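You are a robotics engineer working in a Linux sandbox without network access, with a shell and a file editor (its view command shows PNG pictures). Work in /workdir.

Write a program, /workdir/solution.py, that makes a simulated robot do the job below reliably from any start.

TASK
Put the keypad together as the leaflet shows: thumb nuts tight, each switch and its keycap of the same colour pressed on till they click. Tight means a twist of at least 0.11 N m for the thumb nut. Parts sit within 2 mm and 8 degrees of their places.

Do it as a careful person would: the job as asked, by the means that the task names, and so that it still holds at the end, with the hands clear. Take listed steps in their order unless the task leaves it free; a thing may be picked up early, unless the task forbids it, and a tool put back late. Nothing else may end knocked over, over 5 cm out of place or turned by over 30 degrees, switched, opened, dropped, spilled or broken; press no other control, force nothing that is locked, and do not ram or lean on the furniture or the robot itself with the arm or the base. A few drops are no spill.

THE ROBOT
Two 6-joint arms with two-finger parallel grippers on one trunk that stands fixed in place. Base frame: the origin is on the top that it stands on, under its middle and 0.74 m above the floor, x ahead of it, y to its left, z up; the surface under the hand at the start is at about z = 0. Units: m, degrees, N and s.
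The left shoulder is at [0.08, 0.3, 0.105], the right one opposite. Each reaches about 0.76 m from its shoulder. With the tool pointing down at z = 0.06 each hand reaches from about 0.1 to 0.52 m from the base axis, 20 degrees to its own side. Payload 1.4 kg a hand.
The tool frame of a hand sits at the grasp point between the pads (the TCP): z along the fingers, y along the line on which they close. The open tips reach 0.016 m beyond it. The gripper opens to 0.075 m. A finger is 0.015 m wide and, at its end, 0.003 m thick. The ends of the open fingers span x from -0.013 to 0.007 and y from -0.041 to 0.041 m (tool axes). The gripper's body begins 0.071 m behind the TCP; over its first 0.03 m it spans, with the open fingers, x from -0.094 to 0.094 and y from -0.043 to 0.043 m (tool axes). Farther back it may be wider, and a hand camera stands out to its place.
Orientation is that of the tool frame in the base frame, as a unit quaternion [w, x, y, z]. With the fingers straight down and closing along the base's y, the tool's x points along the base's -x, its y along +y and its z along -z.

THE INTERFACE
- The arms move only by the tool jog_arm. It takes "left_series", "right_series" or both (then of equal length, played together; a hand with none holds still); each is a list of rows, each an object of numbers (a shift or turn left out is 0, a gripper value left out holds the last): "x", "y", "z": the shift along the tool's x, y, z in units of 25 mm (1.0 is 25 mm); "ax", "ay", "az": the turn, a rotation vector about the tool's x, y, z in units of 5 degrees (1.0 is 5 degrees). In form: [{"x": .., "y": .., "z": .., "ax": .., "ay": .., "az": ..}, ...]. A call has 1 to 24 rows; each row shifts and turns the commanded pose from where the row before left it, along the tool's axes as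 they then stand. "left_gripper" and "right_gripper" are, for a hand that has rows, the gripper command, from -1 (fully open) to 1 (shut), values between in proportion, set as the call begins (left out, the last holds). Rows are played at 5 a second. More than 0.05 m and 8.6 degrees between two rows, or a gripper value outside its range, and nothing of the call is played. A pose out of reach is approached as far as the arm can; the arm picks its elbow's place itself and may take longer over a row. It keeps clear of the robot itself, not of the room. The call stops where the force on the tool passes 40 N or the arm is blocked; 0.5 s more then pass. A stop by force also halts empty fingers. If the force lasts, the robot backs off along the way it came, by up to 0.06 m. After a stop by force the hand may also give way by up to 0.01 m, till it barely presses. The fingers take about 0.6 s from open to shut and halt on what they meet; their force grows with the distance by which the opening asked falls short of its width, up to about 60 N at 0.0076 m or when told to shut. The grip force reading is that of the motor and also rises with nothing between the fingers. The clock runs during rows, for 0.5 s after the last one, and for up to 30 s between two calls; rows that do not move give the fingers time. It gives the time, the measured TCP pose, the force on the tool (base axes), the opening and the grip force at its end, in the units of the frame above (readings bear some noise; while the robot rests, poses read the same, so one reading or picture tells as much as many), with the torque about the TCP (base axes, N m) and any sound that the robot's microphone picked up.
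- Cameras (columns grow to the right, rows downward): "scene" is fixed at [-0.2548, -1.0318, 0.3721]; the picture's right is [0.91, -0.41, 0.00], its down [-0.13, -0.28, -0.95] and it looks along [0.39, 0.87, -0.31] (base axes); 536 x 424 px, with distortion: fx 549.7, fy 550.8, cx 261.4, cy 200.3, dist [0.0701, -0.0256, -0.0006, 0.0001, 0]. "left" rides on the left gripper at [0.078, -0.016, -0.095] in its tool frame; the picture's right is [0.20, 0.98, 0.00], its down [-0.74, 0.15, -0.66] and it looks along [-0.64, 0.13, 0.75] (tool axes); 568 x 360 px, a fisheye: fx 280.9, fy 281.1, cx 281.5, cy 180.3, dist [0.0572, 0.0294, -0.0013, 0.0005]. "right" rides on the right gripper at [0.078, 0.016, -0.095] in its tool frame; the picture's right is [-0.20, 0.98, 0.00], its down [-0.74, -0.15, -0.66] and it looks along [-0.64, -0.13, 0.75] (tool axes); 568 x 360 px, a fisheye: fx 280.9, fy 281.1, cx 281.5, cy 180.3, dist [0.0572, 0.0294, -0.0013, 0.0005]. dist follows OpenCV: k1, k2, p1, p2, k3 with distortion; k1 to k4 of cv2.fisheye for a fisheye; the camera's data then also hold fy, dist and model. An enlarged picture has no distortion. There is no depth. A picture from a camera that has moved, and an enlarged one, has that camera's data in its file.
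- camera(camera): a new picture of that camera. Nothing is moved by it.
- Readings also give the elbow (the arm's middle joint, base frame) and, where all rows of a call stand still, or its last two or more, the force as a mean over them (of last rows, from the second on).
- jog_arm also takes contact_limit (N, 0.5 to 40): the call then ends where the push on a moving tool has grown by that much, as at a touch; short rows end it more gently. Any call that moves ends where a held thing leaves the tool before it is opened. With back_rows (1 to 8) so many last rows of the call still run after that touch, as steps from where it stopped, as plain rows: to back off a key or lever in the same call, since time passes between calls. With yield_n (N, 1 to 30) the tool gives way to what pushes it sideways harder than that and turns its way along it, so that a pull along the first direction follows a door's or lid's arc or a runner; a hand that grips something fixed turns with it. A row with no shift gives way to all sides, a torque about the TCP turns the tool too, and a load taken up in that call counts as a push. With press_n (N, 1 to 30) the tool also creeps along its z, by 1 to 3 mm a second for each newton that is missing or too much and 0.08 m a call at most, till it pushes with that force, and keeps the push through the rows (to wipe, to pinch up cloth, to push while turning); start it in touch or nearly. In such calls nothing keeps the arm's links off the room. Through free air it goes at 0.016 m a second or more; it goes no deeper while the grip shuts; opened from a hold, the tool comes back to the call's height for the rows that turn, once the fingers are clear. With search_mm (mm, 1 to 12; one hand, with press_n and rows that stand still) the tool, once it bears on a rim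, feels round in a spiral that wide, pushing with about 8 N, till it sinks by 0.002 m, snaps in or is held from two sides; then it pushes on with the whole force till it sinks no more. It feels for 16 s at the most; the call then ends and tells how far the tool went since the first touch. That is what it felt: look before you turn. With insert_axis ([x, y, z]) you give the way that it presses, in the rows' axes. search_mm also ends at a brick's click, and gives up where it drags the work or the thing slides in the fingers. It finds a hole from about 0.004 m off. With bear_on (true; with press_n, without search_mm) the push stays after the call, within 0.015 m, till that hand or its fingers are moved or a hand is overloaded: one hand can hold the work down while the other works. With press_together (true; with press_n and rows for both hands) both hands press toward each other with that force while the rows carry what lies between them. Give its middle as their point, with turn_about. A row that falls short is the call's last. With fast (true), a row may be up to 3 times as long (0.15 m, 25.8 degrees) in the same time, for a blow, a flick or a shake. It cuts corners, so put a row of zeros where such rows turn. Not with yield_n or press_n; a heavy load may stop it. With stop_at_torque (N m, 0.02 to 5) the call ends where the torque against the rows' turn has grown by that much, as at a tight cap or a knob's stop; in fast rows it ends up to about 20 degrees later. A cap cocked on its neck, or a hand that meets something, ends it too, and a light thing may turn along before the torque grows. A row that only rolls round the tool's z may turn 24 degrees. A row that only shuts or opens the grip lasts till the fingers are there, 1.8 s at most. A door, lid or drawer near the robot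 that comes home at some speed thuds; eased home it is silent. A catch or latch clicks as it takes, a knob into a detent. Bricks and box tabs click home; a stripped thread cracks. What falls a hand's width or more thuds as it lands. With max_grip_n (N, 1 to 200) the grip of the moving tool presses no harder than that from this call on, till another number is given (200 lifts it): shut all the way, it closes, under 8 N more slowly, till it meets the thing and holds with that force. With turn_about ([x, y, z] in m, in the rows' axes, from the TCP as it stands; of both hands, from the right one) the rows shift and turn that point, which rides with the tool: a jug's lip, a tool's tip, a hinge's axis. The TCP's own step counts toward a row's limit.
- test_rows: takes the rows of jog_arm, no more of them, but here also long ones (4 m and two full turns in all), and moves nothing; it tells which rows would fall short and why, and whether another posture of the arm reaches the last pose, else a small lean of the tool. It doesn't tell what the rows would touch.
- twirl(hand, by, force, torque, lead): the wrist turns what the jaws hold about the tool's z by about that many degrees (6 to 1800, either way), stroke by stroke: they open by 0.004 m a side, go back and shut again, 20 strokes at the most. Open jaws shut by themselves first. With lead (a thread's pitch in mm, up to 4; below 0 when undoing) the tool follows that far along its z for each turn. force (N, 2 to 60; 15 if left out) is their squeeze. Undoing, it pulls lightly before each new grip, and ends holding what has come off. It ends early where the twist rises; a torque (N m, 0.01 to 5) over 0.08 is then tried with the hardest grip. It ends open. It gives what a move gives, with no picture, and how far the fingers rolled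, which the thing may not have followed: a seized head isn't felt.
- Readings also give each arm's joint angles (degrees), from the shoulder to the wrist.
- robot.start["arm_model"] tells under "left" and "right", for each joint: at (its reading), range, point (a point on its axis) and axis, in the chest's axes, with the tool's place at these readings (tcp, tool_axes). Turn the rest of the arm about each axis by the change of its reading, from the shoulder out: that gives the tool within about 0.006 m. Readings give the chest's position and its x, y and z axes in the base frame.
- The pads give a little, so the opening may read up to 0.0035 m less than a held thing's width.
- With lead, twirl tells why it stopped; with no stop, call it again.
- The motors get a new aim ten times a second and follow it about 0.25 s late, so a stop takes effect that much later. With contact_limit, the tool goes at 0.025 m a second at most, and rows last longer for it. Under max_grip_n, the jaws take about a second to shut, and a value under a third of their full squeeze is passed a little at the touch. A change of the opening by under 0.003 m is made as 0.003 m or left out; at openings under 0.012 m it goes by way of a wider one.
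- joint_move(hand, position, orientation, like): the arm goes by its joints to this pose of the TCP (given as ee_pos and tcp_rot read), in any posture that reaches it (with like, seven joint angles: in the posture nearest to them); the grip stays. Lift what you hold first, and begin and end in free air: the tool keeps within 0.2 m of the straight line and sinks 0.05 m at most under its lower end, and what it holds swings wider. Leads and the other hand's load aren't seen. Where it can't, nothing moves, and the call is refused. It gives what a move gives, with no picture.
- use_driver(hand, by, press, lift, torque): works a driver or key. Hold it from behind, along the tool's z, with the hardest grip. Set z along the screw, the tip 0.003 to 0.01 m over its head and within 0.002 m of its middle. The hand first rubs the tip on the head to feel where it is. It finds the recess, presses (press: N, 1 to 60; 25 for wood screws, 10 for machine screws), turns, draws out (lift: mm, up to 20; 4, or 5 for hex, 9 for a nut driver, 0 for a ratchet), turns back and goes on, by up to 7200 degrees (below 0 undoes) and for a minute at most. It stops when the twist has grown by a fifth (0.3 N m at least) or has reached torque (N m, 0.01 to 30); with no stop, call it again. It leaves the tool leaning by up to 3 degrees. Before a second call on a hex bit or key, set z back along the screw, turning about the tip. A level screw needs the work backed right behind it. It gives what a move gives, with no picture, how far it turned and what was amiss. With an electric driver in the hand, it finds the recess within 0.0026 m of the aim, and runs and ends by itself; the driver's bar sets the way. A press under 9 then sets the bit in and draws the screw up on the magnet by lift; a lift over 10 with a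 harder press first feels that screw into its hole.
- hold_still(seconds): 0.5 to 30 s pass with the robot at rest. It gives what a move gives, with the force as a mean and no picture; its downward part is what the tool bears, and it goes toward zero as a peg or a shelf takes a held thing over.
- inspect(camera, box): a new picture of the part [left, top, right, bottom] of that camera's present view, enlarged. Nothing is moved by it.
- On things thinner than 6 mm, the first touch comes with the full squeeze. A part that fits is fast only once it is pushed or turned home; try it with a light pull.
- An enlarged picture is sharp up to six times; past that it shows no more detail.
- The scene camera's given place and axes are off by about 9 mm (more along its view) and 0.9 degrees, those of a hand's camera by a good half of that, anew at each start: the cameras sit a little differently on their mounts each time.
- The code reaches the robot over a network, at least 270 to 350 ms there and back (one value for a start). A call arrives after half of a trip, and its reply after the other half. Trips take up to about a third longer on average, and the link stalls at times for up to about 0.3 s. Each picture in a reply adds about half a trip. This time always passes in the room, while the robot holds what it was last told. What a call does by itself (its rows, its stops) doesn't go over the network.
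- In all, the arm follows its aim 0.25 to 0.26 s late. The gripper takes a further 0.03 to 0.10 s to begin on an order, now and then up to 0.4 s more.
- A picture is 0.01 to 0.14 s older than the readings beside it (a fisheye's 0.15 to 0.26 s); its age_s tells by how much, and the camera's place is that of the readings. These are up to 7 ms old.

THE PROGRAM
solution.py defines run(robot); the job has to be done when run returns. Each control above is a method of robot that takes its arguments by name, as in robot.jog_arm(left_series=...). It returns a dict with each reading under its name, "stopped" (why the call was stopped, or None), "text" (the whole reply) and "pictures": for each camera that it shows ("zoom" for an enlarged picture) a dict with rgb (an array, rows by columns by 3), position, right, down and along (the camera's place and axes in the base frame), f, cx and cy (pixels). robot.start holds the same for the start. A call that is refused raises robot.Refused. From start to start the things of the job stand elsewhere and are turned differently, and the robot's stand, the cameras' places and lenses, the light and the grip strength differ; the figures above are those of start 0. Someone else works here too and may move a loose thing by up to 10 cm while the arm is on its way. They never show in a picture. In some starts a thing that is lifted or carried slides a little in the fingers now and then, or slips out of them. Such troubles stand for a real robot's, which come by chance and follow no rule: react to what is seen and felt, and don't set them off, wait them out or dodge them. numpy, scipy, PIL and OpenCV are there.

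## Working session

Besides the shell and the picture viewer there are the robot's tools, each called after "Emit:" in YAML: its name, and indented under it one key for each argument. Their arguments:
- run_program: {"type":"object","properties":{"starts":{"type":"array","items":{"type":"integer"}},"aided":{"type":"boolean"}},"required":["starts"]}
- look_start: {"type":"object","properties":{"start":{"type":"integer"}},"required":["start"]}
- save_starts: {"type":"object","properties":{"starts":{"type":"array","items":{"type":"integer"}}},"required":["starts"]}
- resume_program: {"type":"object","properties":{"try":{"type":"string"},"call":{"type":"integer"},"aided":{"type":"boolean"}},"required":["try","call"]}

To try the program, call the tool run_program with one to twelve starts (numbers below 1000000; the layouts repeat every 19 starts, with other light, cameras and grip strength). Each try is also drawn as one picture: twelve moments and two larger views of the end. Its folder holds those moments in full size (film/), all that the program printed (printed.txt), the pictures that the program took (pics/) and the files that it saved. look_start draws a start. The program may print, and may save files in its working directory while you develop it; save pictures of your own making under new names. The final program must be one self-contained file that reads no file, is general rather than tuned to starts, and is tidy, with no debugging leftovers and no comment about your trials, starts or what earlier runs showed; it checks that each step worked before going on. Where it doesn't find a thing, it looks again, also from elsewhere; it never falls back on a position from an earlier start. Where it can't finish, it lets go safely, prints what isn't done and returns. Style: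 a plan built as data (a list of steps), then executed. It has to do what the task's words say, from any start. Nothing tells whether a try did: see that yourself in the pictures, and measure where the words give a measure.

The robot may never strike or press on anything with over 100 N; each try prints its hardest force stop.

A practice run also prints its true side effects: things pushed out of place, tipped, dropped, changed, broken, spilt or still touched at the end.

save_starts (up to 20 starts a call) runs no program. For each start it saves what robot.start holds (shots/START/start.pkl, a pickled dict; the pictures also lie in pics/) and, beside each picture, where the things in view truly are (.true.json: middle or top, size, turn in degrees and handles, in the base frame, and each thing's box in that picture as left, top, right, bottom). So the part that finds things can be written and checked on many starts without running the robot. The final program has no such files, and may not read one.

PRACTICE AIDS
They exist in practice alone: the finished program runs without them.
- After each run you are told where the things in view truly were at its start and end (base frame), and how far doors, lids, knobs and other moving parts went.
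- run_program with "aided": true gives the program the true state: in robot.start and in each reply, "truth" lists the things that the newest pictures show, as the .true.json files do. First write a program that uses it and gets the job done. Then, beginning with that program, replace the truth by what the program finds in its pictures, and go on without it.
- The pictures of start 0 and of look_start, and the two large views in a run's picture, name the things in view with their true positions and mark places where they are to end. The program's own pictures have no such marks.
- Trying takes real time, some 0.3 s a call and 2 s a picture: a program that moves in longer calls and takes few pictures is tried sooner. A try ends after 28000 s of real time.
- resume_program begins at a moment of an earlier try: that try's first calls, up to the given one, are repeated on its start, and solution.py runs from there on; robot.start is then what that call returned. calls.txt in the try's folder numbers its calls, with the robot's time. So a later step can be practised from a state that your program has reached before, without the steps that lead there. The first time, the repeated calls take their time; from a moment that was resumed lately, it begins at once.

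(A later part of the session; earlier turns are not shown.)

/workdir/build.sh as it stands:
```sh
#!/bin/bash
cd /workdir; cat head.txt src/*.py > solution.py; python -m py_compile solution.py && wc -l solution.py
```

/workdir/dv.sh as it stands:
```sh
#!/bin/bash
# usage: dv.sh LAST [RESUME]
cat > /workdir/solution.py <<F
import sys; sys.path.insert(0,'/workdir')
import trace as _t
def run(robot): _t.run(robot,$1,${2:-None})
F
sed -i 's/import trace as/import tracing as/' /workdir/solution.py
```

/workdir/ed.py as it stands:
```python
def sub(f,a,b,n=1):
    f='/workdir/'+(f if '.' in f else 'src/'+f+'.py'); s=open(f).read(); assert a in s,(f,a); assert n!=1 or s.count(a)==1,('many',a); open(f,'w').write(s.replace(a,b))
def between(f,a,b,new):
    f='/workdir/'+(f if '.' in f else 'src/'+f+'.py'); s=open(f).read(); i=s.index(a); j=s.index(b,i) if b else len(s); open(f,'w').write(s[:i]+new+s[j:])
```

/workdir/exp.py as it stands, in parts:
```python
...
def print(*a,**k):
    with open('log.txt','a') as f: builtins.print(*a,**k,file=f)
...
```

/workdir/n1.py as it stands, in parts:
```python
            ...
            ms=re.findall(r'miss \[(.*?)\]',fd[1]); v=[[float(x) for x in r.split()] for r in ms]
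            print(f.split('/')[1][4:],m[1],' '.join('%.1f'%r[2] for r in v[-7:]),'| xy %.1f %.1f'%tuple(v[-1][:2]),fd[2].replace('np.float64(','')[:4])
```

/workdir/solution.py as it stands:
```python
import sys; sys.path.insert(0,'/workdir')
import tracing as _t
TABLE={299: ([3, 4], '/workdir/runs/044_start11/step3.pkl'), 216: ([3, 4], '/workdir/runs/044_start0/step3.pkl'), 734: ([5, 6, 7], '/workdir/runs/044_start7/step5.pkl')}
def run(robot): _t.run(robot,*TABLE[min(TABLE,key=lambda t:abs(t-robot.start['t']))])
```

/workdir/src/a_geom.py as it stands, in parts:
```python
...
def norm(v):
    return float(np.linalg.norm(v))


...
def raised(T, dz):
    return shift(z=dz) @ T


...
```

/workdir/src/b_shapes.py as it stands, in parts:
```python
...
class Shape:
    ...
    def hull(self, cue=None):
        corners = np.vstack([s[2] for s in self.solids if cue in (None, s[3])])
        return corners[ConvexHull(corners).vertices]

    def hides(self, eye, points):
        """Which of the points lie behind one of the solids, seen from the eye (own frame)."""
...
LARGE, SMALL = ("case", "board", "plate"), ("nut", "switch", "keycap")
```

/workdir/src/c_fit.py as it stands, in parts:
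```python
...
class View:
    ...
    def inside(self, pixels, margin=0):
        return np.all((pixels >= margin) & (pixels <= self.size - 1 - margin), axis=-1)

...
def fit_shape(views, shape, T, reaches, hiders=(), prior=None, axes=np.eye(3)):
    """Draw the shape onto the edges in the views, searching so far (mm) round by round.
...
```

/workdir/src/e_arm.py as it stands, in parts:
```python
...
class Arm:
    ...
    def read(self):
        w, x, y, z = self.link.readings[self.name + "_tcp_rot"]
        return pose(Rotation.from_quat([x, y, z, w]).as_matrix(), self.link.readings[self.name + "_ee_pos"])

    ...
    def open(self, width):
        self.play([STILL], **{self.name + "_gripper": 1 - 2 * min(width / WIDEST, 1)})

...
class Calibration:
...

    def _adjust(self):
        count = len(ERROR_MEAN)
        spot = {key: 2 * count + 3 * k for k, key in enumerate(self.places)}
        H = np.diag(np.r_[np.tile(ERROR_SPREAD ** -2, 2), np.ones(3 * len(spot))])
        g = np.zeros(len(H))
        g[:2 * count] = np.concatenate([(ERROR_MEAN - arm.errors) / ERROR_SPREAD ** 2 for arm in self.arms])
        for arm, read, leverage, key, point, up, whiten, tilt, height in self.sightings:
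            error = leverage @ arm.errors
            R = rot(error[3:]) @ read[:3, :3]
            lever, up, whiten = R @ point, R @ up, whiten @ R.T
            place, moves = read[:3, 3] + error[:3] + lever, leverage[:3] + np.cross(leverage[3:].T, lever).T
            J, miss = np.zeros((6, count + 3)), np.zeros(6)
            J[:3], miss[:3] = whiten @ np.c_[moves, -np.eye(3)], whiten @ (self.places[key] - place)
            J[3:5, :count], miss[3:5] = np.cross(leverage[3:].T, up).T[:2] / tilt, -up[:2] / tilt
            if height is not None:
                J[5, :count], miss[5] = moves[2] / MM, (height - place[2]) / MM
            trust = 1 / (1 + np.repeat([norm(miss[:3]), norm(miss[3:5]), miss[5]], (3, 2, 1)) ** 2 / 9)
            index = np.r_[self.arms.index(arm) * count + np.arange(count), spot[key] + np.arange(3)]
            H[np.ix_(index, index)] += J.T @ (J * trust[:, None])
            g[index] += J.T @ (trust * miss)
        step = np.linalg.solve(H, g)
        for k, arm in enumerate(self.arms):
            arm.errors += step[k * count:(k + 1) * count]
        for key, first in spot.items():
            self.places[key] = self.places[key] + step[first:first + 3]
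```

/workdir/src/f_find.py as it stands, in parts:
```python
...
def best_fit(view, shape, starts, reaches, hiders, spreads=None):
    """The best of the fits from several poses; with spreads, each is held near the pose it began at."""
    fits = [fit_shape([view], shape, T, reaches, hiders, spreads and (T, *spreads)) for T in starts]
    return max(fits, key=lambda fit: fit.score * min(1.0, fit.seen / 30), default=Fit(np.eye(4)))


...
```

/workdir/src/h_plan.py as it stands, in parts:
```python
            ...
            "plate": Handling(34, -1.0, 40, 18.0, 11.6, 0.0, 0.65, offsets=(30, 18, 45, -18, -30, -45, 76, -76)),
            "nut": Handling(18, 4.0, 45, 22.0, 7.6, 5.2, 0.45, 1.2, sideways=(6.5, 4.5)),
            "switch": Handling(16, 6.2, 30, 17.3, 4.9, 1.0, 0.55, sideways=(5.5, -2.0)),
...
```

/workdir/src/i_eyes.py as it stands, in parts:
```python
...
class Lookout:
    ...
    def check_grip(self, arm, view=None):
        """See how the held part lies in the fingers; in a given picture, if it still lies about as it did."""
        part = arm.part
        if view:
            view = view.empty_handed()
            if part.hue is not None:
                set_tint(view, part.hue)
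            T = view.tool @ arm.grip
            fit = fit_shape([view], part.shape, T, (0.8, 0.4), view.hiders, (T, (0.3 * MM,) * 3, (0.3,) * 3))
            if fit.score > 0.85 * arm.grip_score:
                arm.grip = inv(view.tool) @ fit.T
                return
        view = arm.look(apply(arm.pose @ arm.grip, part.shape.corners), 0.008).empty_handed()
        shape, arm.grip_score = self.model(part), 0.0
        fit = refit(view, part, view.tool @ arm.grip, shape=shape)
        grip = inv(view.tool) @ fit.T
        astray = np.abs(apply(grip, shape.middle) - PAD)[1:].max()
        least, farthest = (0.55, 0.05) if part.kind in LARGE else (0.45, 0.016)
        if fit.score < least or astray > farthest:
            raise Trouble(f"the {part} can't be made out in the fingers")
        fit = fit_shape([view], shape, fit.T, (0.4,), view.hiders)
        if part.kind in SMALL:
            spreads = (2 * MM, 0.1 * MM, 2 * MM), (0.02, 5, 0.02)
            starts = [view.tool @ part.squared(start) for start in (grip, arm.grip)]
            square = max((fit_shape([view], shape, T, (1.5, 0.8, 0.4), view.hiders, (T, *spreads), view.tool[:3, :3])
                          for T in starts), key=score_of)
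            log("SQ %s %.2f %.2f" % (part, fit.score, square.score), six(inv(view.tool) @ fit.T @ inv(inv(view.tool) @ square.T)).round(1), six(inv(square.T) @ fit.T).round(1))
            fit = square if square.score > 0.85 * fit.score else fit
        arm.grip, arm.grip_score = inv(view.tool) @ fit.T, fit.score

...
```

```bash
cd /workdir; sed -n '/=== STEP 4/,$p' runs/052_start0/log.txt | grep "miss\|check_grip\|fed\|note(case" | cut -c1-130 | head -64 | awk '/check_grip/{g=$0; sub(/.*None/,"",g); next} /note/{n=$0; sub(/.*None/,"",n); next} {print $0, g, n}' | sed 's/array//; s/np.float64//' | cut -c1-210;  sed -n '/=== STEP 4/,$p' runs/051_start11/log.txt | grep "miss\|check_grip\|fed\|note(case" | cut -c1-130 | head -64 | awk '/check_grip/{g=$0; sub(/.*None/,"",g); next} /note/{n=$0; sub(/.*None/,"",n); next} {print $0, g, n}' | sed 's/array//; s/np.float64//'| cut -c1-210
```

```text
    351 miss [-4.1  0.5 16.6 -0.   0.3 -0.1] 4.10 F[-0.2, -1.3, 0.5] w16.5  (([   0.2,    0.2,   21.8, -127.2, -127. ,   -0.4]), (0.66))   <336 -188 -1 h-72 t3> 
    353 miss [ 1.4  1.6 10.4  0.1 -0.6 -0.2] 2.12 F[1.0, -0.6, -0.4] w16.5  (([   0.2,    0.2,   21.9, -127.2, -127. ,   -0.4]), (0.66))   <335 -187 -1 h-71 t3> 
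    355 miss [-0.9 -0.2  9.5  0.  -0.1  0.2] 0.91 F[0.6, -0.2, 0.4] w16.5  (([   0.2,    0.3,   21.9, -127.2, -126.9,   -0.5]), (0.66))   <335 -187 -1 h-72 t3> 
    357 miss [ 1.2 -0.2  8.4  0.2 -0.3  0.2] 1.26 F[0.5, 0.0, 0.2] w16.5  (([   0.2,    0.3,   21.9, -127.2, -126.9,   -0.5]), (0.66))   <335 -187 -1 h-71 t3> 
    359 miss [ 1.1 -0.3  8.4  0.2 -0.3  0.2] 1.16 F[-0.5, 0.6, -1.7] w16.5  (([   0.2,    0.3,   22. , -127.2, -126.9,   -0.5]), (0.66))   <335 -187 -1 h-72 t3> 
    361 miss [-1.1 -0.8  8.5 -0.   0.   0.3] 1.39 F[-0.5, 0.1, -0.1] w16.5  (([   0.2,    0.3,   22. , -127.2, -126.9,   -0.6]), (0.66))   <335 -188 -1 h-72 t3> 
    363 miss [-1.2 -0.2  8.5 -0.1  0.1  0.2] 1.18 F[0.1, 0.3, -0.1] w16.5  (([   0.2,    0.3,   22. , -127.2, -126.9,   -0.6]), (0.66))   <336 -188 -1 h-72 t3> 
    365 miss [ 0.6  0.2  8.9 -0.  -0.  -0. ] 0.62 F[-0.5, 0.4, -0.1] w16.5  (([   0.2,    0.3,   22. , -127.2, -126.9,   -0.6]), (0.66))   <336 -187 -1 h-72 t3> 
    367 miss [ 0.6  0.2  9.   0.1 -0.  -0.1] 0.61 F[0.2, -0.9, 0.1] w16.5  (([   0.2,    0.3,   22. , -127.2, -126.9,   -0.6]), (0.66))   <336 -188 -1 h-72 t3> 
    369 miss [ 0.   0.2  7.4  0.  -0.1 -0.1] 0.18 F[-0.9, 0.7, -0.2] w16.5  (([   0.2,    0.3,   22.1, -127.2, -126.9,   -0.6]), (0.66))   <336 -188 -1 h-72 t3> 
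    371 miss [-0.2  0.2  7.4  0.  -0.  -0.1] 0.22 F[-1.0, -0.8, 1.3] w16.5  (([   0.2,    0.3,   22.1, -127.2, -126.9,   -0.6]), (0.66))   <336 -187 -1 h-72 t3> 
    373 miss [-0.2  0.2  7.4  0.  -0.  -0.2] 0.23 F[0.6, 0.0, 3.3] w16.5  (([   0.2,    0.4,   22.1, -127.2, -126.9,   -0.6]), (0.66))   <336 -187 -2 h-71 t3> 
    375 miss [-0.2  0.2  7.4  0.1  0.  -0.2] 0.32 F[0.4, 1.3, 5.2] w16.5  (([   0.2,    0.4,   22.1, -127.2, -126.9,   -0.6]), (0.66))   <336 -187 -2 h-72 t3> 
    = ('fed', '[7.42 8.52]', 'F[0.4, 1.3, 5.2] w16.5')  (([   0.2,    0.4,   22.1, -127.2, -126.9,   -0.6]), (0.66))   <336 -187 -2 h-72 t3> 
    377 miss [ 3.3  0.4 12.   0.  -0.2 -0.2] 3.36 F[0.9, 0.5, -0.3] w16.5  (([   0.2,    0.4,   22.1, -127.2, -126.9,   -0.6]), (0.66))   <336 -188 -1 h-71 t3> 
    379 miss [-0.6 -0.4 12.1 -0.1  0.2 -0.1] 0.72 F[-0.8, -0.3, -0.1] w16.5  (([   0.2,    0.4,   22.2, -127.2, -126.9,   -0.7]), (0.66))   <336 -188 -1 h-72 t3> 
    381 miss [-1.5 -0.6  8.5 -0.3  0.4  0.4] 1.61 F[-0.8, -0.4, 0.3] w16.5  (([   0.2,    0.4,   22.2, -127.2, -126.9,   -0.7]), (0.66))   <336 -188 -1 h-72 t3> 
    383 miss [ 0.3 -0.3  6.9 -0.3  0.2  0.4] 0.45 F[0.7, 0.5, 0.4] w16.5  (([   0.2,    0.4,   22.2, -127.2, -126.9,   -0.7]), (0.66))   <336 -188 -1 h-72 t3> 
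    385 miss [-0.1  0.   6.8 -0.3  0.3  0.3] 0.09 F[-2.3, 0.3, 0.3] w16.5  (([   0.2,    0.4,   22.2, -127.2, -126.9,   -0.7]), (0.66))   <336 -188 -1 h-72 t3> 
    387 miss [-0.6 -0.2  6.3 -0.3  0.5  0.3] 0.62 F[-0.6, 0.9, 1.3] w16.5  (([   0.2,    0.4,   22.2, -127.2, -126.9,   -0.7]), (0.66))   <336 -188 -1 h-72 t3> 
    = ('fed', '[6.29 4.76]', 'F[-0.6, 0.9, 1.3] w16.5')  (([   0.2,    0.4,   22.2, -127.2, -126.9,   -0.7]), (0.66))   <336 -188 -1 h-72 t3> 
    413 miss [ 3.3 -0.2 16.5 -0.1 -0.3  0.2] 3.30 F[0.3, 0.4, 0.0] w16.6  (([  0.8,   1. ,  18.8, -89.7, 155.7,   0.3]), (0.74))   <359 200 0 h180 t0> 
    415 miss [-0.9 -0.5 10.   0.2  0.   0. ] 0.99 F[0.0, 0.6, 0.6] w16.6  (([  0.8,   0.9,  18.9, -89.7, 155.6,   0.3]), (0.74))   <359 200 0 h-180 t0> 
    417 miss [ 0.2 -0.8  9.1  0.1 -0.  -0. ] 0.77 F[-1.0, 0.2, 0.3] w16.6  (([  0.8,   0.9,  19. , -89.7, 155.6,   0.4]), (0.74))   <359 201 1 h-180 t0> 
    419 miss [ 0.4 -0.7  8.6 -0.2  0.1 -0.1] 0.78 F[-0.2, 0.1, 0.2] w16.6  (([  0.7,   0.8,  19. , -89.7, 155.6,   0.4]), (0.74))   <359 201 1 h-180 t0> 
    421 miss [ 0.1  0.8  6.6 -0.1  0.1 -0.1] 0.77 F[-0.2, -0.1, 0.3] w16.6  (([  0.7,   0.8,  19. , -89.7, 155.6,   0.4]), (0.74))   <359 201 0 h-180 t0> 
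    423 miss [ 0.1  0.8  6.6 -0.2  0.2 -0.1] 0.77 F[-1.0, -0.3, 0.5] w16.6  (([  0.7,   0.8,  19.1, -89.7, 155.5,   0.4]), (0.74))   <359 201 0 h-180 t0> 
    425 miss [ 0.1  0.4  6.5 -0.1  0.2  0.1] 0.36 F[-0.6, 0.9, 0.3] w16.6  (([  0.7,   0.8,  19.1, -89.6, 155.5,   0.4]), (0.74))   <359 200 0 h-180 t0> 
    427 miss [-0.   0.3  6.  -0.2  0.2  0.1] 0.31 F[0.3, 0.8, 1.8] w16.6  (([  0.7,   0.7,  19.2, -89.6, 155.5,   0.4]), (0.74))   <359 200 0 h-180 t0> 
    429 miss [ 0.   0.2  6.   0.2 -0.1  0. ] 0.21 F[1.2, 1.9, 6.5] w16.6  (([  0.6,   0.7,  19.2, -89.6, 155.5,   0.4]), (0.74))   <359 200 0 h-180 t0> 
    431 miss [ 0.1 -0.   5.9  0.  -0.4  0. ] 0.08 F[0.8, 2.2, 8.9] w16.6  (([  0.7,   0.7,  19.2, -89.6, 155.5,   0.4]), (0.74))   <359 200 0 h180 t0> 
    = ('fed', '[5.86 9.87]', 'F[0.8, 2.2, 8.9] w16.6')  (([  0.7,   0.7,  19.2, -89.6, 155.5,   0.4]), (0.74))   <359 200 0 h180 t0> 
    433 miss [-5.6 -0.6 11.9  0.2  0.3 -0.2] 5.66 F[0.1, -0.4, -1.3] w16.6  (([  0.7,   0.6,  19.2, -89.6, 155.5,   0.4]), (0.74))   <359 200 0 h-180 t0> 
    435 miss [ 0.8 -1.7 12.3  0.   0.  -0.2] 1.86 F[-1.6, 0.1, -0.7] w16.6  (([  0.6,   0.6,  19.3, -89.6, 155.5,   0.4]), (0.74))   <360 201 0 h-180 t0> 
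    437 miss [ 1.9 -0.   9.7 -0.1 -0.2 -0.2] 1.92 F[-1.4, -0.2, 0.7] w16.6  (([  0.6,   0.6,  19.3, -89.6, 155.5,   0.4]), (0.74))   <360 201 0 h-180 t0> 
    439 miss [-0.5  0.1  7.9 -0.2  0.2 -0.1] 0.54 F[0.3, -0.8, 0.1] w16.6  (([  0.6,   0.7,  19.3, -89.6, 155.5,   0.4]), (0.74))   <359 201 0 h-180 t0> 
    441 miss [-0.6  0.1  7.8 -0.2  0.1 -0.1] 0.57 F[1.0, -0.2, 0.4] w16.6  (([  0.6,   0.6,  19.3, -89.6, 155.4,   0.4]), (0.74))   <359 201 1 h-180 t0> 
    443 miss [-0.1  0.5  8.  -0.2  0.1  0. ] 0.53 F[0.3, 0.2, -0.3] w16.6  (([  0.5,   0.7,  19.4, -89.6, 155.4,   0.4]), (0.74))   <359 201 0 h-180 t0> 
    445 miss [ 1.   0.1  7.1 -0.3 -0.1  0.1] 0.96 F[-0.4, -0.2, 0.2] w16.6  (([  0.6,   0.6,  19.4, -89.6, 155.4,   0.4]), (0.74))   <359 200 0 h-180 t0> 
    447 miss [-0.   0.6  6.  -0.2  0.   0.1] 0.57 F[0.4, -0.3, 0.1] w16.6  (([  0.6,   0.6,  19.4, -89.6, 155.4,   0.4]), (0.74))   <359 201 0 h-180 t0> 
    449 miss [ 0.4  0.8  4.3 -0.2 -0.1  0.1] 0.93 F[0.1, 0.1, 2.0] w16.6  (([  0.5,   0.5,  19.4, -89.6, 155.4,   0.4]), (0.74))   <359 201 1 h-180 t0> 
    = ('fed', '[4.27 3.01]', 'F[0.1, 0.1, 2.0] w16.6')  (([  0.5,   0.5,  19.4, -89.6, 155.4,   0.4]), (0.74))   <359 201 1 h-180 t0> 
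```

```bash
cd /workdir && cat > e1.py <<'E'
from ed import *
between('i_eyes','''            log("SQ''','''            fit = square if''','')
sub('i_eyes','''            T = view.tool @ arm.grip
            fit = fit_shape([view], part.shape, T, (0.8, 0.4), view.hiders, (T, (0.3 * MM,) * 3, (0.3,) * 3))
''','''            T, spreads = view.tool @ arm.grip, np.multiply((0.3, 0.3, 0.3 if part.kind in LARGE else 0.02), MM)
            fit = fit_shape([view], part.shape, T, (0.8, 0.4), view.hiders, (T, spreads, (0.3,) * 3), view.eye[:3, :3])
''')
sub('h_plan','0.45, 1.2, sideways','0.45, 0.8, sideways')
E
python e1.py; sed -n 1,107p src/b_shapes.py; cat src/d_chain.py src/f_find.py; sed -n '/self.inside = under/,$p' src/g_room.py
```

```text
# ---------------------------------------------------------------- shapes of the parts

class Shape:
    """Convex solids and painted lines (given in mm), with points sampled along their edges."""

    def __init__(self, step):
        self.step, self.solids, self.rows = step, [], []

    def _sample(self, a, b, n1, n2, out, smooth, cue, weight):
        length = norm(b - a)
        count = max(1, round(length / self.step))
        for share in (np.arange(count) + 0.5) / count:
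            self.rows.append(((a + share * (b - a)) * MM, unit(b - a), n1, n2, out, smooth, cue,
                              weight * min(1.0, length / count / self.step)))

    def solid(self, corners, cue="", weight=1.0, edges=True, opaque=True):
        """A convex body. cue tells what its outline is known by; weight 0 only hides things."""
        corners = np.asarray(corners, float)
        hull = ConvexHull(corners)
        planes = np.unique(hull.equations.round(5), axis=0)
        if opaque:
            self.solids.append((planes[:, :3], -planes[:, 3] * MM, corners[hull.vertices] * MM, cue))
        for i, neighbours in enumerate(hull.neighbors if weight else []):
            for j in neighbours[neighbours > i]:
                n1, n2 = hull.equations[i, :3], hull.equations[j, :3]
                if n1 @ n2 < 0.99995:
                    a, b = corners[np.intersect1d(hull.simplices[i], hull.simplices[j])[:2]]
                    smooth = n1 @ n2 > 0.8 or not edges
                    self._sample(a, b, n1, n2, unit(n1 + n2), smooth, cue, weight)
        return self

    def paint(self, outline, z, cue="", weight=1.0, facing=Z):
        """A closed line in a level face, anticlockwise."""
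        points = np.c_[outline, np.full(len(outline), z)]
        for a, b in zip(points, np.roll(points, -1, 0)):
            self._sample(a, b, facing, facing, unit(np.cross(b - a, Z)), False, cue, weight)
        return self

    def done(self, columns=None):
        (self.points, self.tangents, self.n1, self.n2, self.out, self.smooth, self.cue,
         self.weight) = columns or (np.array(column) for column in zip(*self.rows))
        self.painted = np.all(self.n1 == self.n2, axis=1)
        self.corners = np.vstack([solid[2] for solid in self.solids])
        self.middle = (self.corners.min(0) + self.corners.max(0)) / 2
        return self

    def hull(self, cue=None):
        corners = np.vstack([s[2] for s in self.solids if cue in (None, s[3])])
        return corners[ConvexHull(corners).vertices]

    def hides(self, eye, points):
        """Which of the points lie behind one of the solids, seen from the eye (own frame)."""
        hidden = np.zeros(len(points), bool)
        rays = eye - points
        directions = unit(rays)
        for normals, offsets, corners, _ in self.solids:
            toward = unit(eye - corners)
            axis = unit(toward.mean(0))
            spread = (toward @ axis).min()
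            near = np.flatnonzero(~hidden & ((directions @ axis >= spread) | (spread < 0)))
            outside = points[near] @ normals.T - offsets + 0.06 * MM
            closing = rays[near] @ normals.T
            with np.errstate(divide="ignore", invalid="ignore"):
                t = -outside / closing
            enter = np.where(closing < 0, t, 0).max(1, initial=0)
            leave = np.where(closing > 0, t, 1).min(1, initial=1)
            hidden[near] = (enter < leave) & ~((closing == 0) & (outside > 0)).any(1)
        return hidden


def oblong(length, width, radius=0.0, at=(0, 0), arcs=4):
    """Outline of a rectangle with rounded corners."""
    points = []
    for k, sign in enumerate(((1, 1), (-1, 1), (-1, -1), (1, -1))):
        centre = np.multiply(sign, (length / 2 - radius, width / 2 - radius)) + at
        for a in (k + np.linspace(0, 1, arcs if radius else 1)) * np.pi / 2:
            points.append(centre + radius * np.array([np.cos(a), np.sin(a)]))
    return np.array(points)


def circle(diameter, at=(0, 0), sides=24):
    a = np.arange(sides) * 2 * np.pi / sides
    return np.c_[np.cos(a), np.sin(a)] * diameter / 2 + at


def loft(*levels):
    """Corners of a body given as (height, outline) levels."""
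    return np.vstack([np.c_[outline, np.full(len(outline), z)] for z, outline in levels])


def prism(outline, bottom, top):
    return loft((bottom, outline), (top, outline))


def joined(placed):
    """One shape made of several, each given with its pose."""
    whole, columns = Shape(0), []
    for shape, T in placed:
        R, p = T[:3, :3], T[:3, 3]
        whole.solids += [(n @ R.T, d + n @ R.T @ p, apply(T, corners), cue) for n, d, corners, cue in shape.solids]
        columns.append([apply(T, shape.points), *(v @ R.T for v in (shape.tangents, shape.n1, shape.n2, shape.out)),
                        shape.smooth, shape.cue, shape.weight])
    return whole.done([np.concatenate(column) for column in zip(*columns)])




# ---------------------------------------------------------------- kinematics

JOINTS = [0, 1, 3, 4, 5, 6]


class Chain:
    """One arm's joints: base, shoulder, elbow, wrist pitch, wrist lean and roll, in degrees."""

    def __init__(self, model, chest):
        self.at = np.array(model["at"])[JOINTS]
        self.low, self.high = np.array(model["range"])[JOINTS].T
        self.points = np.array(model["point"])[JOINTS] + chest
        self.axes = unit(np.array(model["axis"])[JOINTS])
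        self.tool = pose(Rotation.from_matrix(np.transpose(model["tool_axes"])).as_matrix(),
                         np.add(model["tcp"], chest))
        self.foot = self.points[0] * (1, 1, 0)
        wrist = self.points[5] + self.axes[5] * ((self.points[4] - self.points[5]) @ self.axes[5])
        self.wrist = apply(inv(self.tool), wrist)
        self.shoulder = norm(self.points[1, :2] - self.foot[:2]), self.points[1, 2]
        self.links = np.linalg.norm(np.diff(np.vstack([self.points[1:4], wrist]), axis=0), axis=1)
        outward = unit((wrist - self.foot) * (1, 1, 0))
        self.signs = np.sign([self.axes[0] @ Z, 1, 1, 1, self.axes[4] @ outward,
                              self.axes[5] @ self.tool[:3, 2]])
        self.zero = self._bends(self.tool)

    def frames(self, q):
        """The tool's pose, and the joints' points and axes."""
        R, t, points, axes = np.eye(3), np.zeros(3), [], []
        for point, axis, change in zip(self.points, self.axes, (q - self.at) * DEG):
            points.append(R @ point + t)
            axes.append(R @ axis)
            step = rot(axes[-1] * change)
            R, t = step @ R, step @ (t - points[-1]) + points[-1]
        return pose(R, t) @ self.tool, np.array(points), np.array(axes)

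    def forward(self, q):
        return self.frames(q)[0]

    def _bends(self, T):
        wrist = apply(T, self.wrist) - self.foot
        base = np.arctan2(wrist[1], wrist[0])
        x, _, z = (rot(-base * Z) @ T[:3, :3]).T
        pitch = np.arctan2(-z[0], -z[2])
        upper, fore, hand = self.links
        ahead = np.hypot(*wrist[:2]) + hand * np.sin(pitch) - self.shoulder[0]
        up = wrist[2] + hand * np.cos(pitch) - self.shoulder[1]
        span = np.hypot(ahead, up)
        if not abs(upper - fore) < span < upper + fore:
            return None
        elbow = np.pi - np.arccos((upper ** 2 + fore ** 2 - span ** 2) / (2 * upper * fore))
        shoulder = np.arctan2(ahead, up) - np.arctan2(fore * np.sin(elbow), upper + fore * np.cos(elbow))
        back = rot(pitch * Y) @ -X
        roll = np.arctan2(np.cross(back, x) @ z, back @ x)
        return np.array([base, shoulder, elbow, pitch - shoulder - elbow, np.arcsin(z[1]), roll]) / DEG

    def solve(self, T, margin=0.0):
        """Joint angles for a tool pose, or None where they would not keep the margin to their stops."""
        bends = self._bends(T)
        if bends is None:
            return None
        middle = (self.low + self.high) / 2
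        q = middle + wrap(self.at + self.signs * (bends - self.zero) - middle)
        return q if self.slack(q) >= margin else None

    def slack(self, q):
        return min((q - self.low).min(), (self.high - q).min())

    def lifted(self, q, height):
        """The posture swung up at the shoulder till the tool is about this much higher."""
        reach = max(norm((self.forward(q)[:3, 3] - self.foot)[:2]), 0.2)
        return q - np.eye(6)[1] * self.signs[1] * height / reach / DEG


# ---------------------------------------------------------------- finding things in pictures

HUES = {"red": 2, "orange": 23, "yellow": 47, "green": 133, "blue": 225, "purple": 277, "brass": 39}
USUAL_SCORE = {"case": 0.8, "board": 0.85, "plate": 0.85, "nut": 0.78, "switch": 0.72, "keycap": 0.9}
HUE_BANDS = ((-25, 13), (13, 70), (100, 175), (195, 252), (252, 335))


def colours(view):
    """Hue (degrees), saturation and greenness of each pixel."""
    if view.colours is None:
        rgb = cv2.GaussianBlur(view.rgb, (0, 0), 0.6 if view.lens else 1.2).astype(np.float32) + 3
        hue, saturation, _ = cv2.cvtColor(rgb / 258, cv2.COLOR_RGB2HSV).transpose(2, 0, 1)
        view.colours = wrap(hue - 150) + 150, saturation, np.log(rgb[..., 1] ** 2 / rgb[..., 0] / rgb[..., 2])
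    return view.colours


def tinted(view, low, high):
    """Which pixels have a strong colour within these hues."""
    hue, saturation, _ = colours(view)
    return (hue > low) & (hue <= high) & (saturation > np.where((hue > 15) & (hue < 70), 0.5, 0.42))


def set_tint(view, hue):
    """Mark the pixels of this hue that are more strongly coloured than the table and the trays."""
    hues, saturation, _ = colours(view)
    low, high = (hue - 19, hue + 19) if hue < 70 else (85, 175) if hue < 185 else HUE_BANDS[3 + (hue > 252)]
    near = (hues > low) & (hues <= high)
    border = np.abs(np.indices(near.shape).T / near.shape - 0.5).T.max(0) > 0.33
    ground = saturation[border & near & (saturation < 0.46)]
    least = np.percentile(ground, 70) + 0.12 if len(ground) > 0.06 * border.sum() else 0
    view.cues["tint"] = np.float32(near & (saturation > np.clip(least, 0.25 if hue > 252 else 0.33, 0.52)))


def blobs(view):
    """Coloured patches as large as a small part would be: their hues and outlines."""
    found = []
    for band in HUE_BANDS:
        mask = tinted(view, *band) & ~cover(view, view.hiders)
        mask = cv2.morphologyEx(np.uint8(mask), cv2.MORPH_CLOSE, np.ones((3, 3), np.uint8))
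        for outline in cv2.findContours(mask, cv2.RETR_EXTERNAL, cv2.CHAIN_APPROX_SIMPLE)[0]:
            if len(outline) < 4:
                continue
            outline = cv2.convexHull(outline)[:, 0]
            centre, sides, _ = cv2.minAreaRect(outline)
            place = view.on_level(np.array(centre), 0.009)
            distance = norm(place - view.eye[:3, 3])
            scale = view.f[0] / distance * MM
            if view.inside(outline, 6).all() and distance < 0.6 and 9 < max(sides) / scale < 36 and min(sides) / scale > 4.5:
                patch = cv2.fillConvexPoly(np.zeros_like(mask), outline, 1) & mask
                found.append((float(np.median(colours(view)[0][patch > 0])), outline))
    return found


def on_table(view, point):
    """Whether the table or a tray shows round a point, as it doesn't round a drawing on a leaflet."""
    pixels = view.project(point + np.c_[circle(50, sides=24), np.zeros(24)] * MM)
    columns, rows = np.int32(pixels).clip(0, view.size - 1).T
    hue, saturation, greenness = (layer[rows, columns] for layer in colours(view))
    return np.mean((abs(greenness - 0.52) < 0.28) | ((abs(hue - 30) < 15) & (abs(saturation - 0.32) < 0.12))) > 0.2


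def coloured_area(view, kind, T):
    """Which pixels the coloured body of a small part would fill."""
    mask = np.zeros(view.size[::-1], np.uint8)
    solids = SHAPES[kind].solids
    for _, _, corners, cue in solids[::1 if apply(inv(T), view.eye[:3, 3])[2] > 5 * MM else -1]:
        pixels = np.int32(view.project(apply(T, corners)).clip(-3000, 3000) * 16)
        cv2.fillConvexPoly(mask, cv2.convexHull(pixels), int(cue == "tint"), shift=4)
    return mask


def outlines_of(mask, pixels_per_mm):
    """Convex outlines of a mask's patches, without slivers."""
    for operation, width in ((cv2.MORPH_OPEN, 0.9), (cv2.MORPH_CLOSE, 2.0)):
        mask = cv2.morphologyEx(mask, operation, np.ones((int(width * pixels_per_mm / 2) * 2 + 1,) * 2, np.uint8))
    return [cv2.convexHull(c)[:, 0] for c in cv2.findContours(mask, cv2.RETR_EXTERNAL, cv2.CHAIN_APPROX_SIMPLE)[0]]


@functools.lru_cache(None)
def silhouettes(kind):
    """Turns of a small part, and how far its colour reaches from its middle in 32 directions in each."""
    view = View({"rgb": np.zeros((120, 120, 3), np.uint8), "f": 1000, "cx": 60, "cy": 60}, shift(z=-0.25))
    turns, reaches = [], []
    for tilt in range(0, 181, 9):
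        for side in range(0, 90, 90 if kind == "nut" else 10):
            R = rot(X * tilt * DEG) @ rot(Z * side * DEG)
            outlines = outlines_of(coloured_area(view, kind, pose(R, -R @ SHAPES[kind].middle)), 4)
            for spin in range(0, 360, 10) if outlines else ():
                turns.append(rot(Z * spin * DEG) @ R)
                points = (np.vstack(outlines) - 60) / 4000 @ rot(Z * spin * DEG)[:2, :2].T
                reaches.append((points @ circle(2, sides=32).T).max(0))
    return np.array(turns), np.array(reaches)


def rough_poses(view, kind, outline, distance, count):
    """Poses in which the part has about this outline: upright first, then the best others."""
    rays = view.rays(outline)
    basis, ring = swing(Z, unit(rays.mean(0))), circle(2, sides=32)
    rays = rays @ basis
    reach = (rays[:, :2] / rays[:, 2:] @ ring.T).max(0)
    turns, reaches = silhouettes(kind)
    centred = np.eye(32) - ring @ ring.T / 16
    scale = (reaches @ centred @ reach / ((reaches @ centred) ** 2).sum(1) + 0.5 / distance) / 1.5
    misfit = np.linalg.norm((reaches * scale[:, None] - reach) @ centred, axis=1) / scale
    turns = basis @ turns
    chosen = [np.argmin(misfit + (turns[:, 2, 2] < 0.99))]
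    for _ in range(count):
        chosen.append(np.argmin(misfit))
        misfit[turns[:, :, 2] @ turns[chosen[-1], :, 2] > 0.95] = np.inf
    poses = []
    for index in chosen:
        offset = ring.T @ (reach - scale[index] * reaches[index]) / 16
        R = turns[index] if poses else swing(turns[index, :, 2], Z) @ turns[index]
        poses.append(pose(R, view.eye[:3, 3] + basis @ np.r_[offset, 1] / scale[index] - R @ SHAPES[kind].middle))
    return poses


def in_plain_sight(view):
    """Which pixels are neither hidden nor bleached by the sun."""
    return ~cover(view, view.hiders) & (view.rgb.max(-1) < 225)


def likeness(view, kind, fit):
    """How well a fit of a small part explains the picture's edges and colour; about 1 when it is right."""
    drawn = coloured_area(view, kind, fit.T) > 0
    around = cover(view, [(SHAPES[kind], fit.T)], int(2 * MM * view.scale(fit.T[:3, 3]))) & in_plain_sight(view)
    shown = view.cues["tint"] > 0
    overlap = (drawn & shown & around).sum() / max(((drawn | shown) & around).sum(), 1)
    return fit.score / USUAL_SCORE[kind] * min(1.0, overlap / 0.78)


def filled(view, kind, T):
    """The share of a small part's visible area that shows its colour."""
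    drawn = (coloured_area(view, kind, T) > 0) & in_plain_sight(view)
    return (view.cues["tint"][drawn].sum() + 10) / (drawn.sum() + 10)


def recognise(view, hue, near, kinds=SMALL, hiders=()):
    """The small part of this hue that is nearest to a place in an enlarged picture: its kind and fit."""
    set_tint(view, hue)
    hiders, scale, pixel = hiders or view.hiders, view.scale(near) * MM, view.project(near)
    outlines = [outline for outline in outlines_of(np.uint8(view.cues["tint"]), scale)
                if 40 < cv2.contourArea(outline) / scale ** 2 < 800]
    kinds = [kind for kind in kinds if kind != "nut" or abs(hue - HUES["brass"]) < 22]
    best = None, Fit(np.eye(4))
    if not outlines:
        return best
    outline = min(outlines, key=lambda points: norm(points.mean(0) - pixel))
    distance = norm(view.on_level(outline.mean(0), near[2]) - view.eye[:3, 3])
    starts = {kind: rough_poses(view, kind, outline, distance, 10) for kind in kinds}
    for rank, kind in itertools.product(range(11), kinds):
        if rank and kind == kinds[0] and best[1].score > 0.95 - 0.015 * rank:
            break
        fit = fit_shape([view], SHAPES[kind], starts[kind][rank], (2, 1, 0.6, 0.3), hiders)
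        if fit.score / USUAL_SCORE[kind] > best[1].score:
            off_level = abs(apply(fit.T, SHAPES[kind].middle)[2] - near[2])
            fit.score = likeness(view, kind, fit) / (1 + (off_level / 0.06) ** 3)
            best = max(best, (kind, fit), key=lambda found: found[1].score)
    return best


def hue_of(view, kind, T):
    """The hue that a part shows where it is fitted."""
    hue, saturation, _ = colours(view)
    patch = (coloured_area(view, kind, T) > 0) & ~cover(view, view.hiders)
    chroma = (saturation ** 2 * view.rgb.max(-1))[patch]
    return float(np.median(hue[patch][chroma >= np.median(chroma)])) if patch.any() else np.inf


def best_fit(view, shape, starts, reaches, hiders, spreads=None):
    """The best of the fits from several poses; with spreads, each is held near the pose it began at."""
    fits = [fit_shape([view], shape, T, reaches, hiders, spreads and (T, *spreads)) for T in starts]
    return max(fits, key=lambda fit: fit.score * min(1.0, fit.seen / 30), default=Fit(np.eye(4)))


def beats_chance(view, shape, fit):
    """Whether a fit finds clearly more edges than the shape does anywhere, as it would on a speckled ground."""
    beside = fit.T @ shift(4 * MM, 2.5 * MM) @ turn(Z, 6)
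    return fit.score > 0.25 + fit_shape([view], shape, beside, (0.3,), view.hiders, (beside, (1e-6,) * 3, (1e-3,) * 3)).score


def match_long(view, kind, shape, T, reach, turns):
    """Rough poses of a long, level thing whose middle is within reach of where it is at T."""
    grain = max(1.25 * MM, reach / 100)
    flat = overhead(view, apply(T, shape.middle), reach + 0.09, grain)
    green = cv2.blur(np.float32(np.where(flat.valid, colours(flat)[2] > 0.25, 0.5)), (int(0.02 / grain),) * 2)
    away = np.linalg.norm(np.indices(green.shape) - len(green) / 2, axis=0) * grain
    return match_shape(flat, shape, T, turns, (away < reach) & (green > 0.4 if kind == "board" else green < 0.6))
        self.inside = under(np.vstack([table, table * (0, 1) + (CORNER[0], 0)]))

        self.floor, known = np.zeros(CELLS, np.float32), green.copy()
        covered = without_specks(against > for_green, 0.012)
        for kind, thing in self.first_seen.items():
            if kind == "case":
                beneath = under(apply(thing.T, thing.shape.corners), 0.02)
                known, covered = known | beneath, covered & ~beneath
                continue
            T = thing.T @ turn(Z, 180 * (thing.T[0, 1] < 0))
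            tray = under(apply(T, prism(oblong(215, 255, at=(0, -88)), 0, 0) * MM), 0.012) & ~green
            self.floor[without_specks(tray, 0.006)] = TRAY
            stamp(self.floor, apply(T, thing.shape.corners * (0.9, 0.4, 1)), STAND)
            known |= tray
        strange = without_specks(~known, 0.015)
        self.bare = self.inside & ~strange & (self.floor == 0) & ~covered

        far = cv2.morphologyEx(np.uint8(strange & (GROUND[..., 0] > LEAFLETS_FROM)), cv2.MORPH_CLOSE, disc(0.03)) > 0
        count = np.cumsum(far, 0)
        depth = (count - np.maximum.accumulate(np.where(far, 0, count), 0)) * CELL
        least = np.where(strange, 0.05, 0).astype(np.float32)
        for thing in (thing for thing in things if thing.found):
            least[under(apply(thing.T, thing.shape.corners), 0.035)] = 0
        for arm in self.arms:
            plate = under(arm.chain.foot + prism(oblong(76, 204), 0, 0) * MM)
            self.floor[plate], self.bare[plate], least[widen(np.uint8(plate), 0.02) > 0] = 0.02, False, 0
        self.tall = np.float32(np.where(self.inside, np.maximum(least, depth * LEAFLET_SLOPE), 9))


@functools.lru_cache(None)
def hand_points(opening_mm, side):
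    """Points all over the fingers, the gripper's body and the camera, in the tool frame."""
    points = []
    for low, high in zip(np.array(FINGER), np.array(FINGER[1:])):
        for z, back, front, thick in (low, (low + high) / 2):
            for x in np.linspace(back, front, 2 + int((front - back) / 22)):
                across = (0, thick) if z > -12 else (thick,)
                points += [(x, sign * (opening_mm / 2 + y), z) for sign in (1, -1) for y in across]
    points += [(x, y, -62) for x in (-94, -60, -25, 8) for y in (-1, 0, 1) * np.array(max(43, opening_mm / 2 + 24))]
    points += [(x, y, z) for x, y in circle(64, (-44, 0), 6) for z in (-100, -150)]
    points += [(78 + x, -16 * side + y, -102 + z) for x, y in circle(40, sides=6) for z in (-14, 12)]
    return np.array(points + [(x, -8 * side, -112) for x in (10, 35)]) * MM


def link_balls(joints, axes):
    """Balls (middles, radii) that fill an arm: its foot and upper arm first, then forearm and wrist."""
    shoulder, elbow, wrist = joints[1:4]
    above = unit(np.cross(wrist - elbow, axes[2])) * 0.03
    return (np.array([joints[0] * (1, 1, 0.6), *(shoulder + (elbow - shoulder) * k / 4 for k in range(5)),
                      *(elbow + (wrist - elbow) * k / 4 + above * (1 - k / 4) for k in range(1, 5)),
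                      joints[4] + 0.035 * unit(joints[4] - joints[5] - axes[5] * (axes[5] @ (joints[4] - joints[5])))]),
            np.array([45, 48, 34, 34, 34, 48, 40, 36, 34, 38, 42]) * MM)


POLE = np.array([(0, 0, 0)] + [(0, 0, 0.05 * k) for k in range(1, 10)]), np.array([0.06] + [0.025] * 9)
AROUND = np.vstack([np.c_[circle(2, sides=8), np.zeros(8)], -Z])


class Space:
    """The room with the given things in it, for telling how safe a posture is."""

    def __init__(self, room, things, margin):
        self.room, self.low = room, np.zeros(CELLS, np.float32)
        solids = [apply(T, solid[2]) for thing in things for T in [thing.T] for solid in thing.shape.solids]
        for corners in sorted(solids, key=lambda corners: corners[:, 2].max()):
            stamp(self.low, corners, corners[:, 2].max())
        self.clearance = cv2.distanceTransform(np.uint8(room.bare & (self.low == 0)), cv2.DIST_L2, 5) * CELL
        self.low = np.maximum(self.low, room.floor)
        self.near_low = widen(np.where(self.low > TRAY * 1.5, self.low + 0.008, self.low), 0.006)
        self.tall, self.near_tall = widen(room.tall, margin), widen(room.tall, margin + 0.021)
        self.bodies = {}
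        for arm, other in itertools.permutations(room.arms):
            balls = link_balls(*other.chain.frames(other.parking)[1:])
            hand = apply(other.chain.forward(other.parking), [(-0.044, 0, -0.1), (-0.04, 0, -0.04), (0.07, 0, -0.1)])
            self.bodies[arm] = np.vstack([POLE[0], balls[0], hand]), np.r_[POLE[1], balls[1], 0.05, 0.07, 0.035]

    def risk(self, arm, q, opening, load=None):
        """0 in free air, more when near or on something, over BLOCKED in something. load: points in the tool frame."""
        read, joints, axes = arm.chain.frames(q)
        middles, radii = link_balls(joints, axes)
        hand = hand_points(round(opening / MM), arm.side)
        hand = apply(arm.corrected(read, q), hand if load is None else np.vstack([hand, load]))
        limbs = (middles[3:, None] + radii[3:, None, None] * AROUND).reshape(-1, 3)
        points = np.vstack([hand, limbs])
        at, z = cells(points), np.maximum(points[:, 2], 0)
        others = self.bodies[arm]
        room = min((cdist(points, others[0]) - others[1]).min(), (cdist(hand, middles[:5]) - radii[:5]).min())
        dug = max((self.low[at] - points[:, 2]).max(), 0) / MM
        hits = (self.tall[at] > z).sum() + max(dug - 7, 0) + max(0.012 - room, 0) / MM
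        return (0.1 * (self.near_low[at] > z).sum() + 0.15 * (self.near_tall[at] > z).sum() + 2.5 * min(dug, 7)
                + 0.4 * np.clip((0.035 - room) / MM, 0, 23) + (BLOCKED + hits if hits > 0 else 0))

    def cost(self, arm, poses, opening, load=None):
        """How awkward the worst of these tool poses is; infinite if one can't be taken."""
        worst = 0.0
        for T in poses:
            q = arm.joints(T)
            risk = np.inf if q is None or arm.is_barred(q) else self.risk(arm, q, opening, load)
            if risk >= BLOCKED:
                return np.inf
            worst = max(worst, risk + max(14 - arm.chain.slack(q), 0) / 4 + abs(q[5]) / 120)
        return worst

    def routes(self, arm, goal, opening, load=None):
        """Lists of postures that lead safely to the goal posture, the better ones first."""
        start, chain = arm.q, arm.chain

        @functools.lru_cache(None)
        def risks(a, b):
            a, b = np.array(a), np.array(b)
            count = int(np.abs((b - a) * (1, 1, 1, 0.6, 0.6, 0.4)).max() / 2.5) + 1
            return [self.risk(arm, a + (b - a) * k / count, opening, load) for k in range(1, count + 1)]

        ends = [[], *([chain.lifted(start, h)] for h in (0.03, 0.07))]
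        ways = [[[], [chain.lifted(goal, 0.03)], [chain.lifted(goal, 0.07)]]]
        ways += [[[arm.drawn_in(start[0], radius, roll), arm.drawn_in(goal[0], radius, roll), *last]
                  for roll in (start[5], goal[5], 0, 90, -90) for last in ([], [chain.lifted(goal, 0.05)])]
                 for radius in (0.26, 0.21, 0.32)]
        limit = max(BLOCKED - 1, self.risk(arm, start, opening, load) + 2)
        fair = 1 + max(self.risk(arm, q, opening, load) for q in (start, goal))
        rough = []
        for way in ways:
            for middle, first in itertools.product(way, ends):
                route = [start, *first, *middle, goal]
                along = []
                for a, b in zip(route, route[1:]):
                    along += risks(tuple(a), tuple(b)) if max(along, default=0) <= limit else []
                if sum(along) <= 2 * fair and max(along) <= fair:
                    yield route[1:]
                elif max(along) <= limit:
                    rough.append((sum(along), route[1:]))
        yield from (route for _, route in sorted(rough, key=lambda item: item[0]))
```

```bash
cd /workdir && ./build.sh && awk 'length>120{print FILENAME":"FNR": "length": "$0}' src/*.py; python - <<'E'
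import ast,re,collections
s=open('/workdir/solution.py').read(); t=ast.parse(s)
words=collections.Counter(re.findall(r'[A-Za-z_]\w*',s))
names=set()
for n in ast.walk(t):
    if isinstance(n,(ast.FunctionDef,ast.ClassDef)): names.add(n.name)
    if isinstance(n,ast.Name) and isinstance(n.ctx,ast.Store): names.add(n.id)
    if isinstance(n,ast.Attribute) and isinstance(n.ctx,ast.Store): names.add(n.attr)
    if isinstance(n,ast.arg): names.add(n.arg)
print([n for n in names if words[n]==1])
# unused locals
for f in ast.walk(t):
    if isinstance(f,ast.FunctionDef):
        st={n.id for n in ast.walk(f) if isinstance(n,ast.Name) and isinstance(n.ctx,ast.Store)}|{a.arg for a in f.args.args}
        ld={n.id for n in ast.walk(f) if isinstance(n,ast.Name) and isinstance(n.ctx,ast.Load)}
        if st-ld-{'_','self'}: print(f.name,st-ld-{'_','self'})
E
grep -n "\.hull(\|edges=\|arcs=\|\.rows\|untouched\|\.stops" src/*.py | cut -c1-150; python -m pyflakes solution.py 2>&1 | head
```

```text
2497 solution.py
src/f_find.py:50: 125:             if view.inside(outline, 6).all() and distance < 0.6 and 9 < max(sides) / scale < 36 and min(sides) / scale > 4.5:
src/f_find.py:181: 125:     return fit.score > 0.25 + fit_shape([view], shape, beside, (0.3,), view.hiders, (beside, (1e-6,) * 3, (1e-3,) * 3)).score
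src/i_eyes.py:106: 121:                 elif sum(sighting[0] is arm and sighting[-1] is not None for sighting in self.calibration.sightings) < 4:
src/i_eyes.py:214: 121:         view.hiders += [(other.shape, other.T) for other in self.things if other.site is not None and other.kind in SMALL
src/i_eyes.py:219: 121:             seated = best_fit(view, part.shape, [raised(part.T, height * MM) for height in (0, 1.5, 3)], (1.2, 0.7, 0.4),
['run']
src/b_shapes.py:9:        self.step, self.solids, self.rows = step, [], []
src/b_shapes.py:15:            self.rows.append(((a + share * (b - a)) * MM, unit(b - a), n1, n2, out, smooth, cue,
src/b_shapes.py:18:    def solid(self, corners, cue="", weight=1.0, edges=True, opaque=True):
src/b_shapes.py:43:         self.weight) = columns or (np.array(column) for column in zip(*self.rows))
src/b_shapes.py:73:def oblong(length, width, radius=0.0, at=(0, 0), arcs=4):
src/b_shapes.py:189:        shape.solid(loft(*levels[k:k + 2]) * (1, side, 1), "dark", float(k < 3), edges=False)
src/g_room.py:12:        self.found, self.untouched, self.score, self.stops = False, True, 0.0, 0
src/i_eyes.py:77:            if first is None or (thing.untouched and norm(first.middle - middle) > 0.15):
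src/j_hands.py:146:        thing.untouched = False
src/k_job.py:155:        part.site, part.found, part.stops = None, T is not None, 0
src/k_job.py:172:        while nut.stops < 2:
src/k_job.py:174:            in_hand, nut.stops = False, nut.stops + 1
python3.13: No module named pyflakes
```

```bash
cd /workdir && cat > e1.py <<'E'
from ed import *
between('b_shapes','    def hull(self','    def hides(','')
sub('b_shapes',', at=(0, 0), arcs=4):',', at=(0, 0)):')
sub('b_shapes','arcs if radius','4 if radius')
sub('f_find','''            scale = view.f[0] / distance * MM
            if view.inside(outline, 6).all() and distance < 0.6 and 9 < max(sides) / scale < 36 and min(sides) / scale > 4.5:
''','''            width, length = np.sort(sides) * distance / view.f[0] / MM
            if view.inside(outline, 6).all() and distance < 0.6 and 9 < length < 36 and width > 4.5:
''')
sub('f_find','''    return fit.score > 0.25 + fit_shape([view], shape, beside, (0.3,), view.hiders, (beside, (1e-6,) * 3, (1e-3,) * 3)).score
''','''    chance = fit_shape([view], shape, beside, (0.3,), view.hiders, (beside, (1e-6,) * 3, (1e-3,) * 3))
    return fit.score > chance.score + 0.25
''')
sub('i_eyes','''elif sum(sighting[0] is arm and sighting[-1] is not None for sighting in self.calibration.sightings) < 4:''','''elif self.calibration.level_sightings(arm) < 4:''')
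sub('e_arm','''    def _adjust(self):''','''    def level_sightings(self, arm):
        return sum(seer is arm and height is not None for seer, *_, height in self.sightings)

    def _adjust(self):''')
sub('i_eyes','''        view.hiders += [(other.shape, other.T) for other in self.things if other.site is not None and other.kind in SMALL
                        and norm(other.middle * (1, 1, 0) - eye) < norm(part.middle * (1, 1, 0) - eye) - 0.005]
''','''        others = [other for other in self.things if other.site is not None and other.kind in SMALL]
        view.hiders += [(other.shape, other.T) for other in others
                        if norm(other.middle * (1, 1, 0) - eye) < norm(part.middle * (1, 1, 0) - eye) - 0.005]
''')
sub('i_eyes','''            seated = best_fit(view, part.shape, [raised(part.T, height * MM) for height in (0, 1.5, 3)], (1.2, 0.7, 0.4),
                              view.hiders + hiders, ((0.5 * MM, 0.5 * MM, 1.5 * MM), (1.5, 1.5, 3)))
''','''            starts = [raised(part.T, height * MM) for height in (0, 1.5, 3)]
            spreads = (0.5 * MM, 0.5 * MM, 1.5 * MM), (1.5, 1.5, 3)
            seated = best_fit(view, part.shape, starts, (1.2, 0.7, 0.4), view.hiders + hiders, spreads)
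''')
E
python e1.py; ./build.sh; awk 'length>120{print FILENAME":"FNR": "length}' solution.py; ls runs | sed 's/.*start//' | sort -n | uniq | tr '\n' ' '; cp solution.py built_a.py; ./dv.sh 17; python -c "import tracing"
```

```text
2499 solution.py
0 1 2 3 4 5 6 7 8 9 10 11 12 13 14 15 16 17 18 
```

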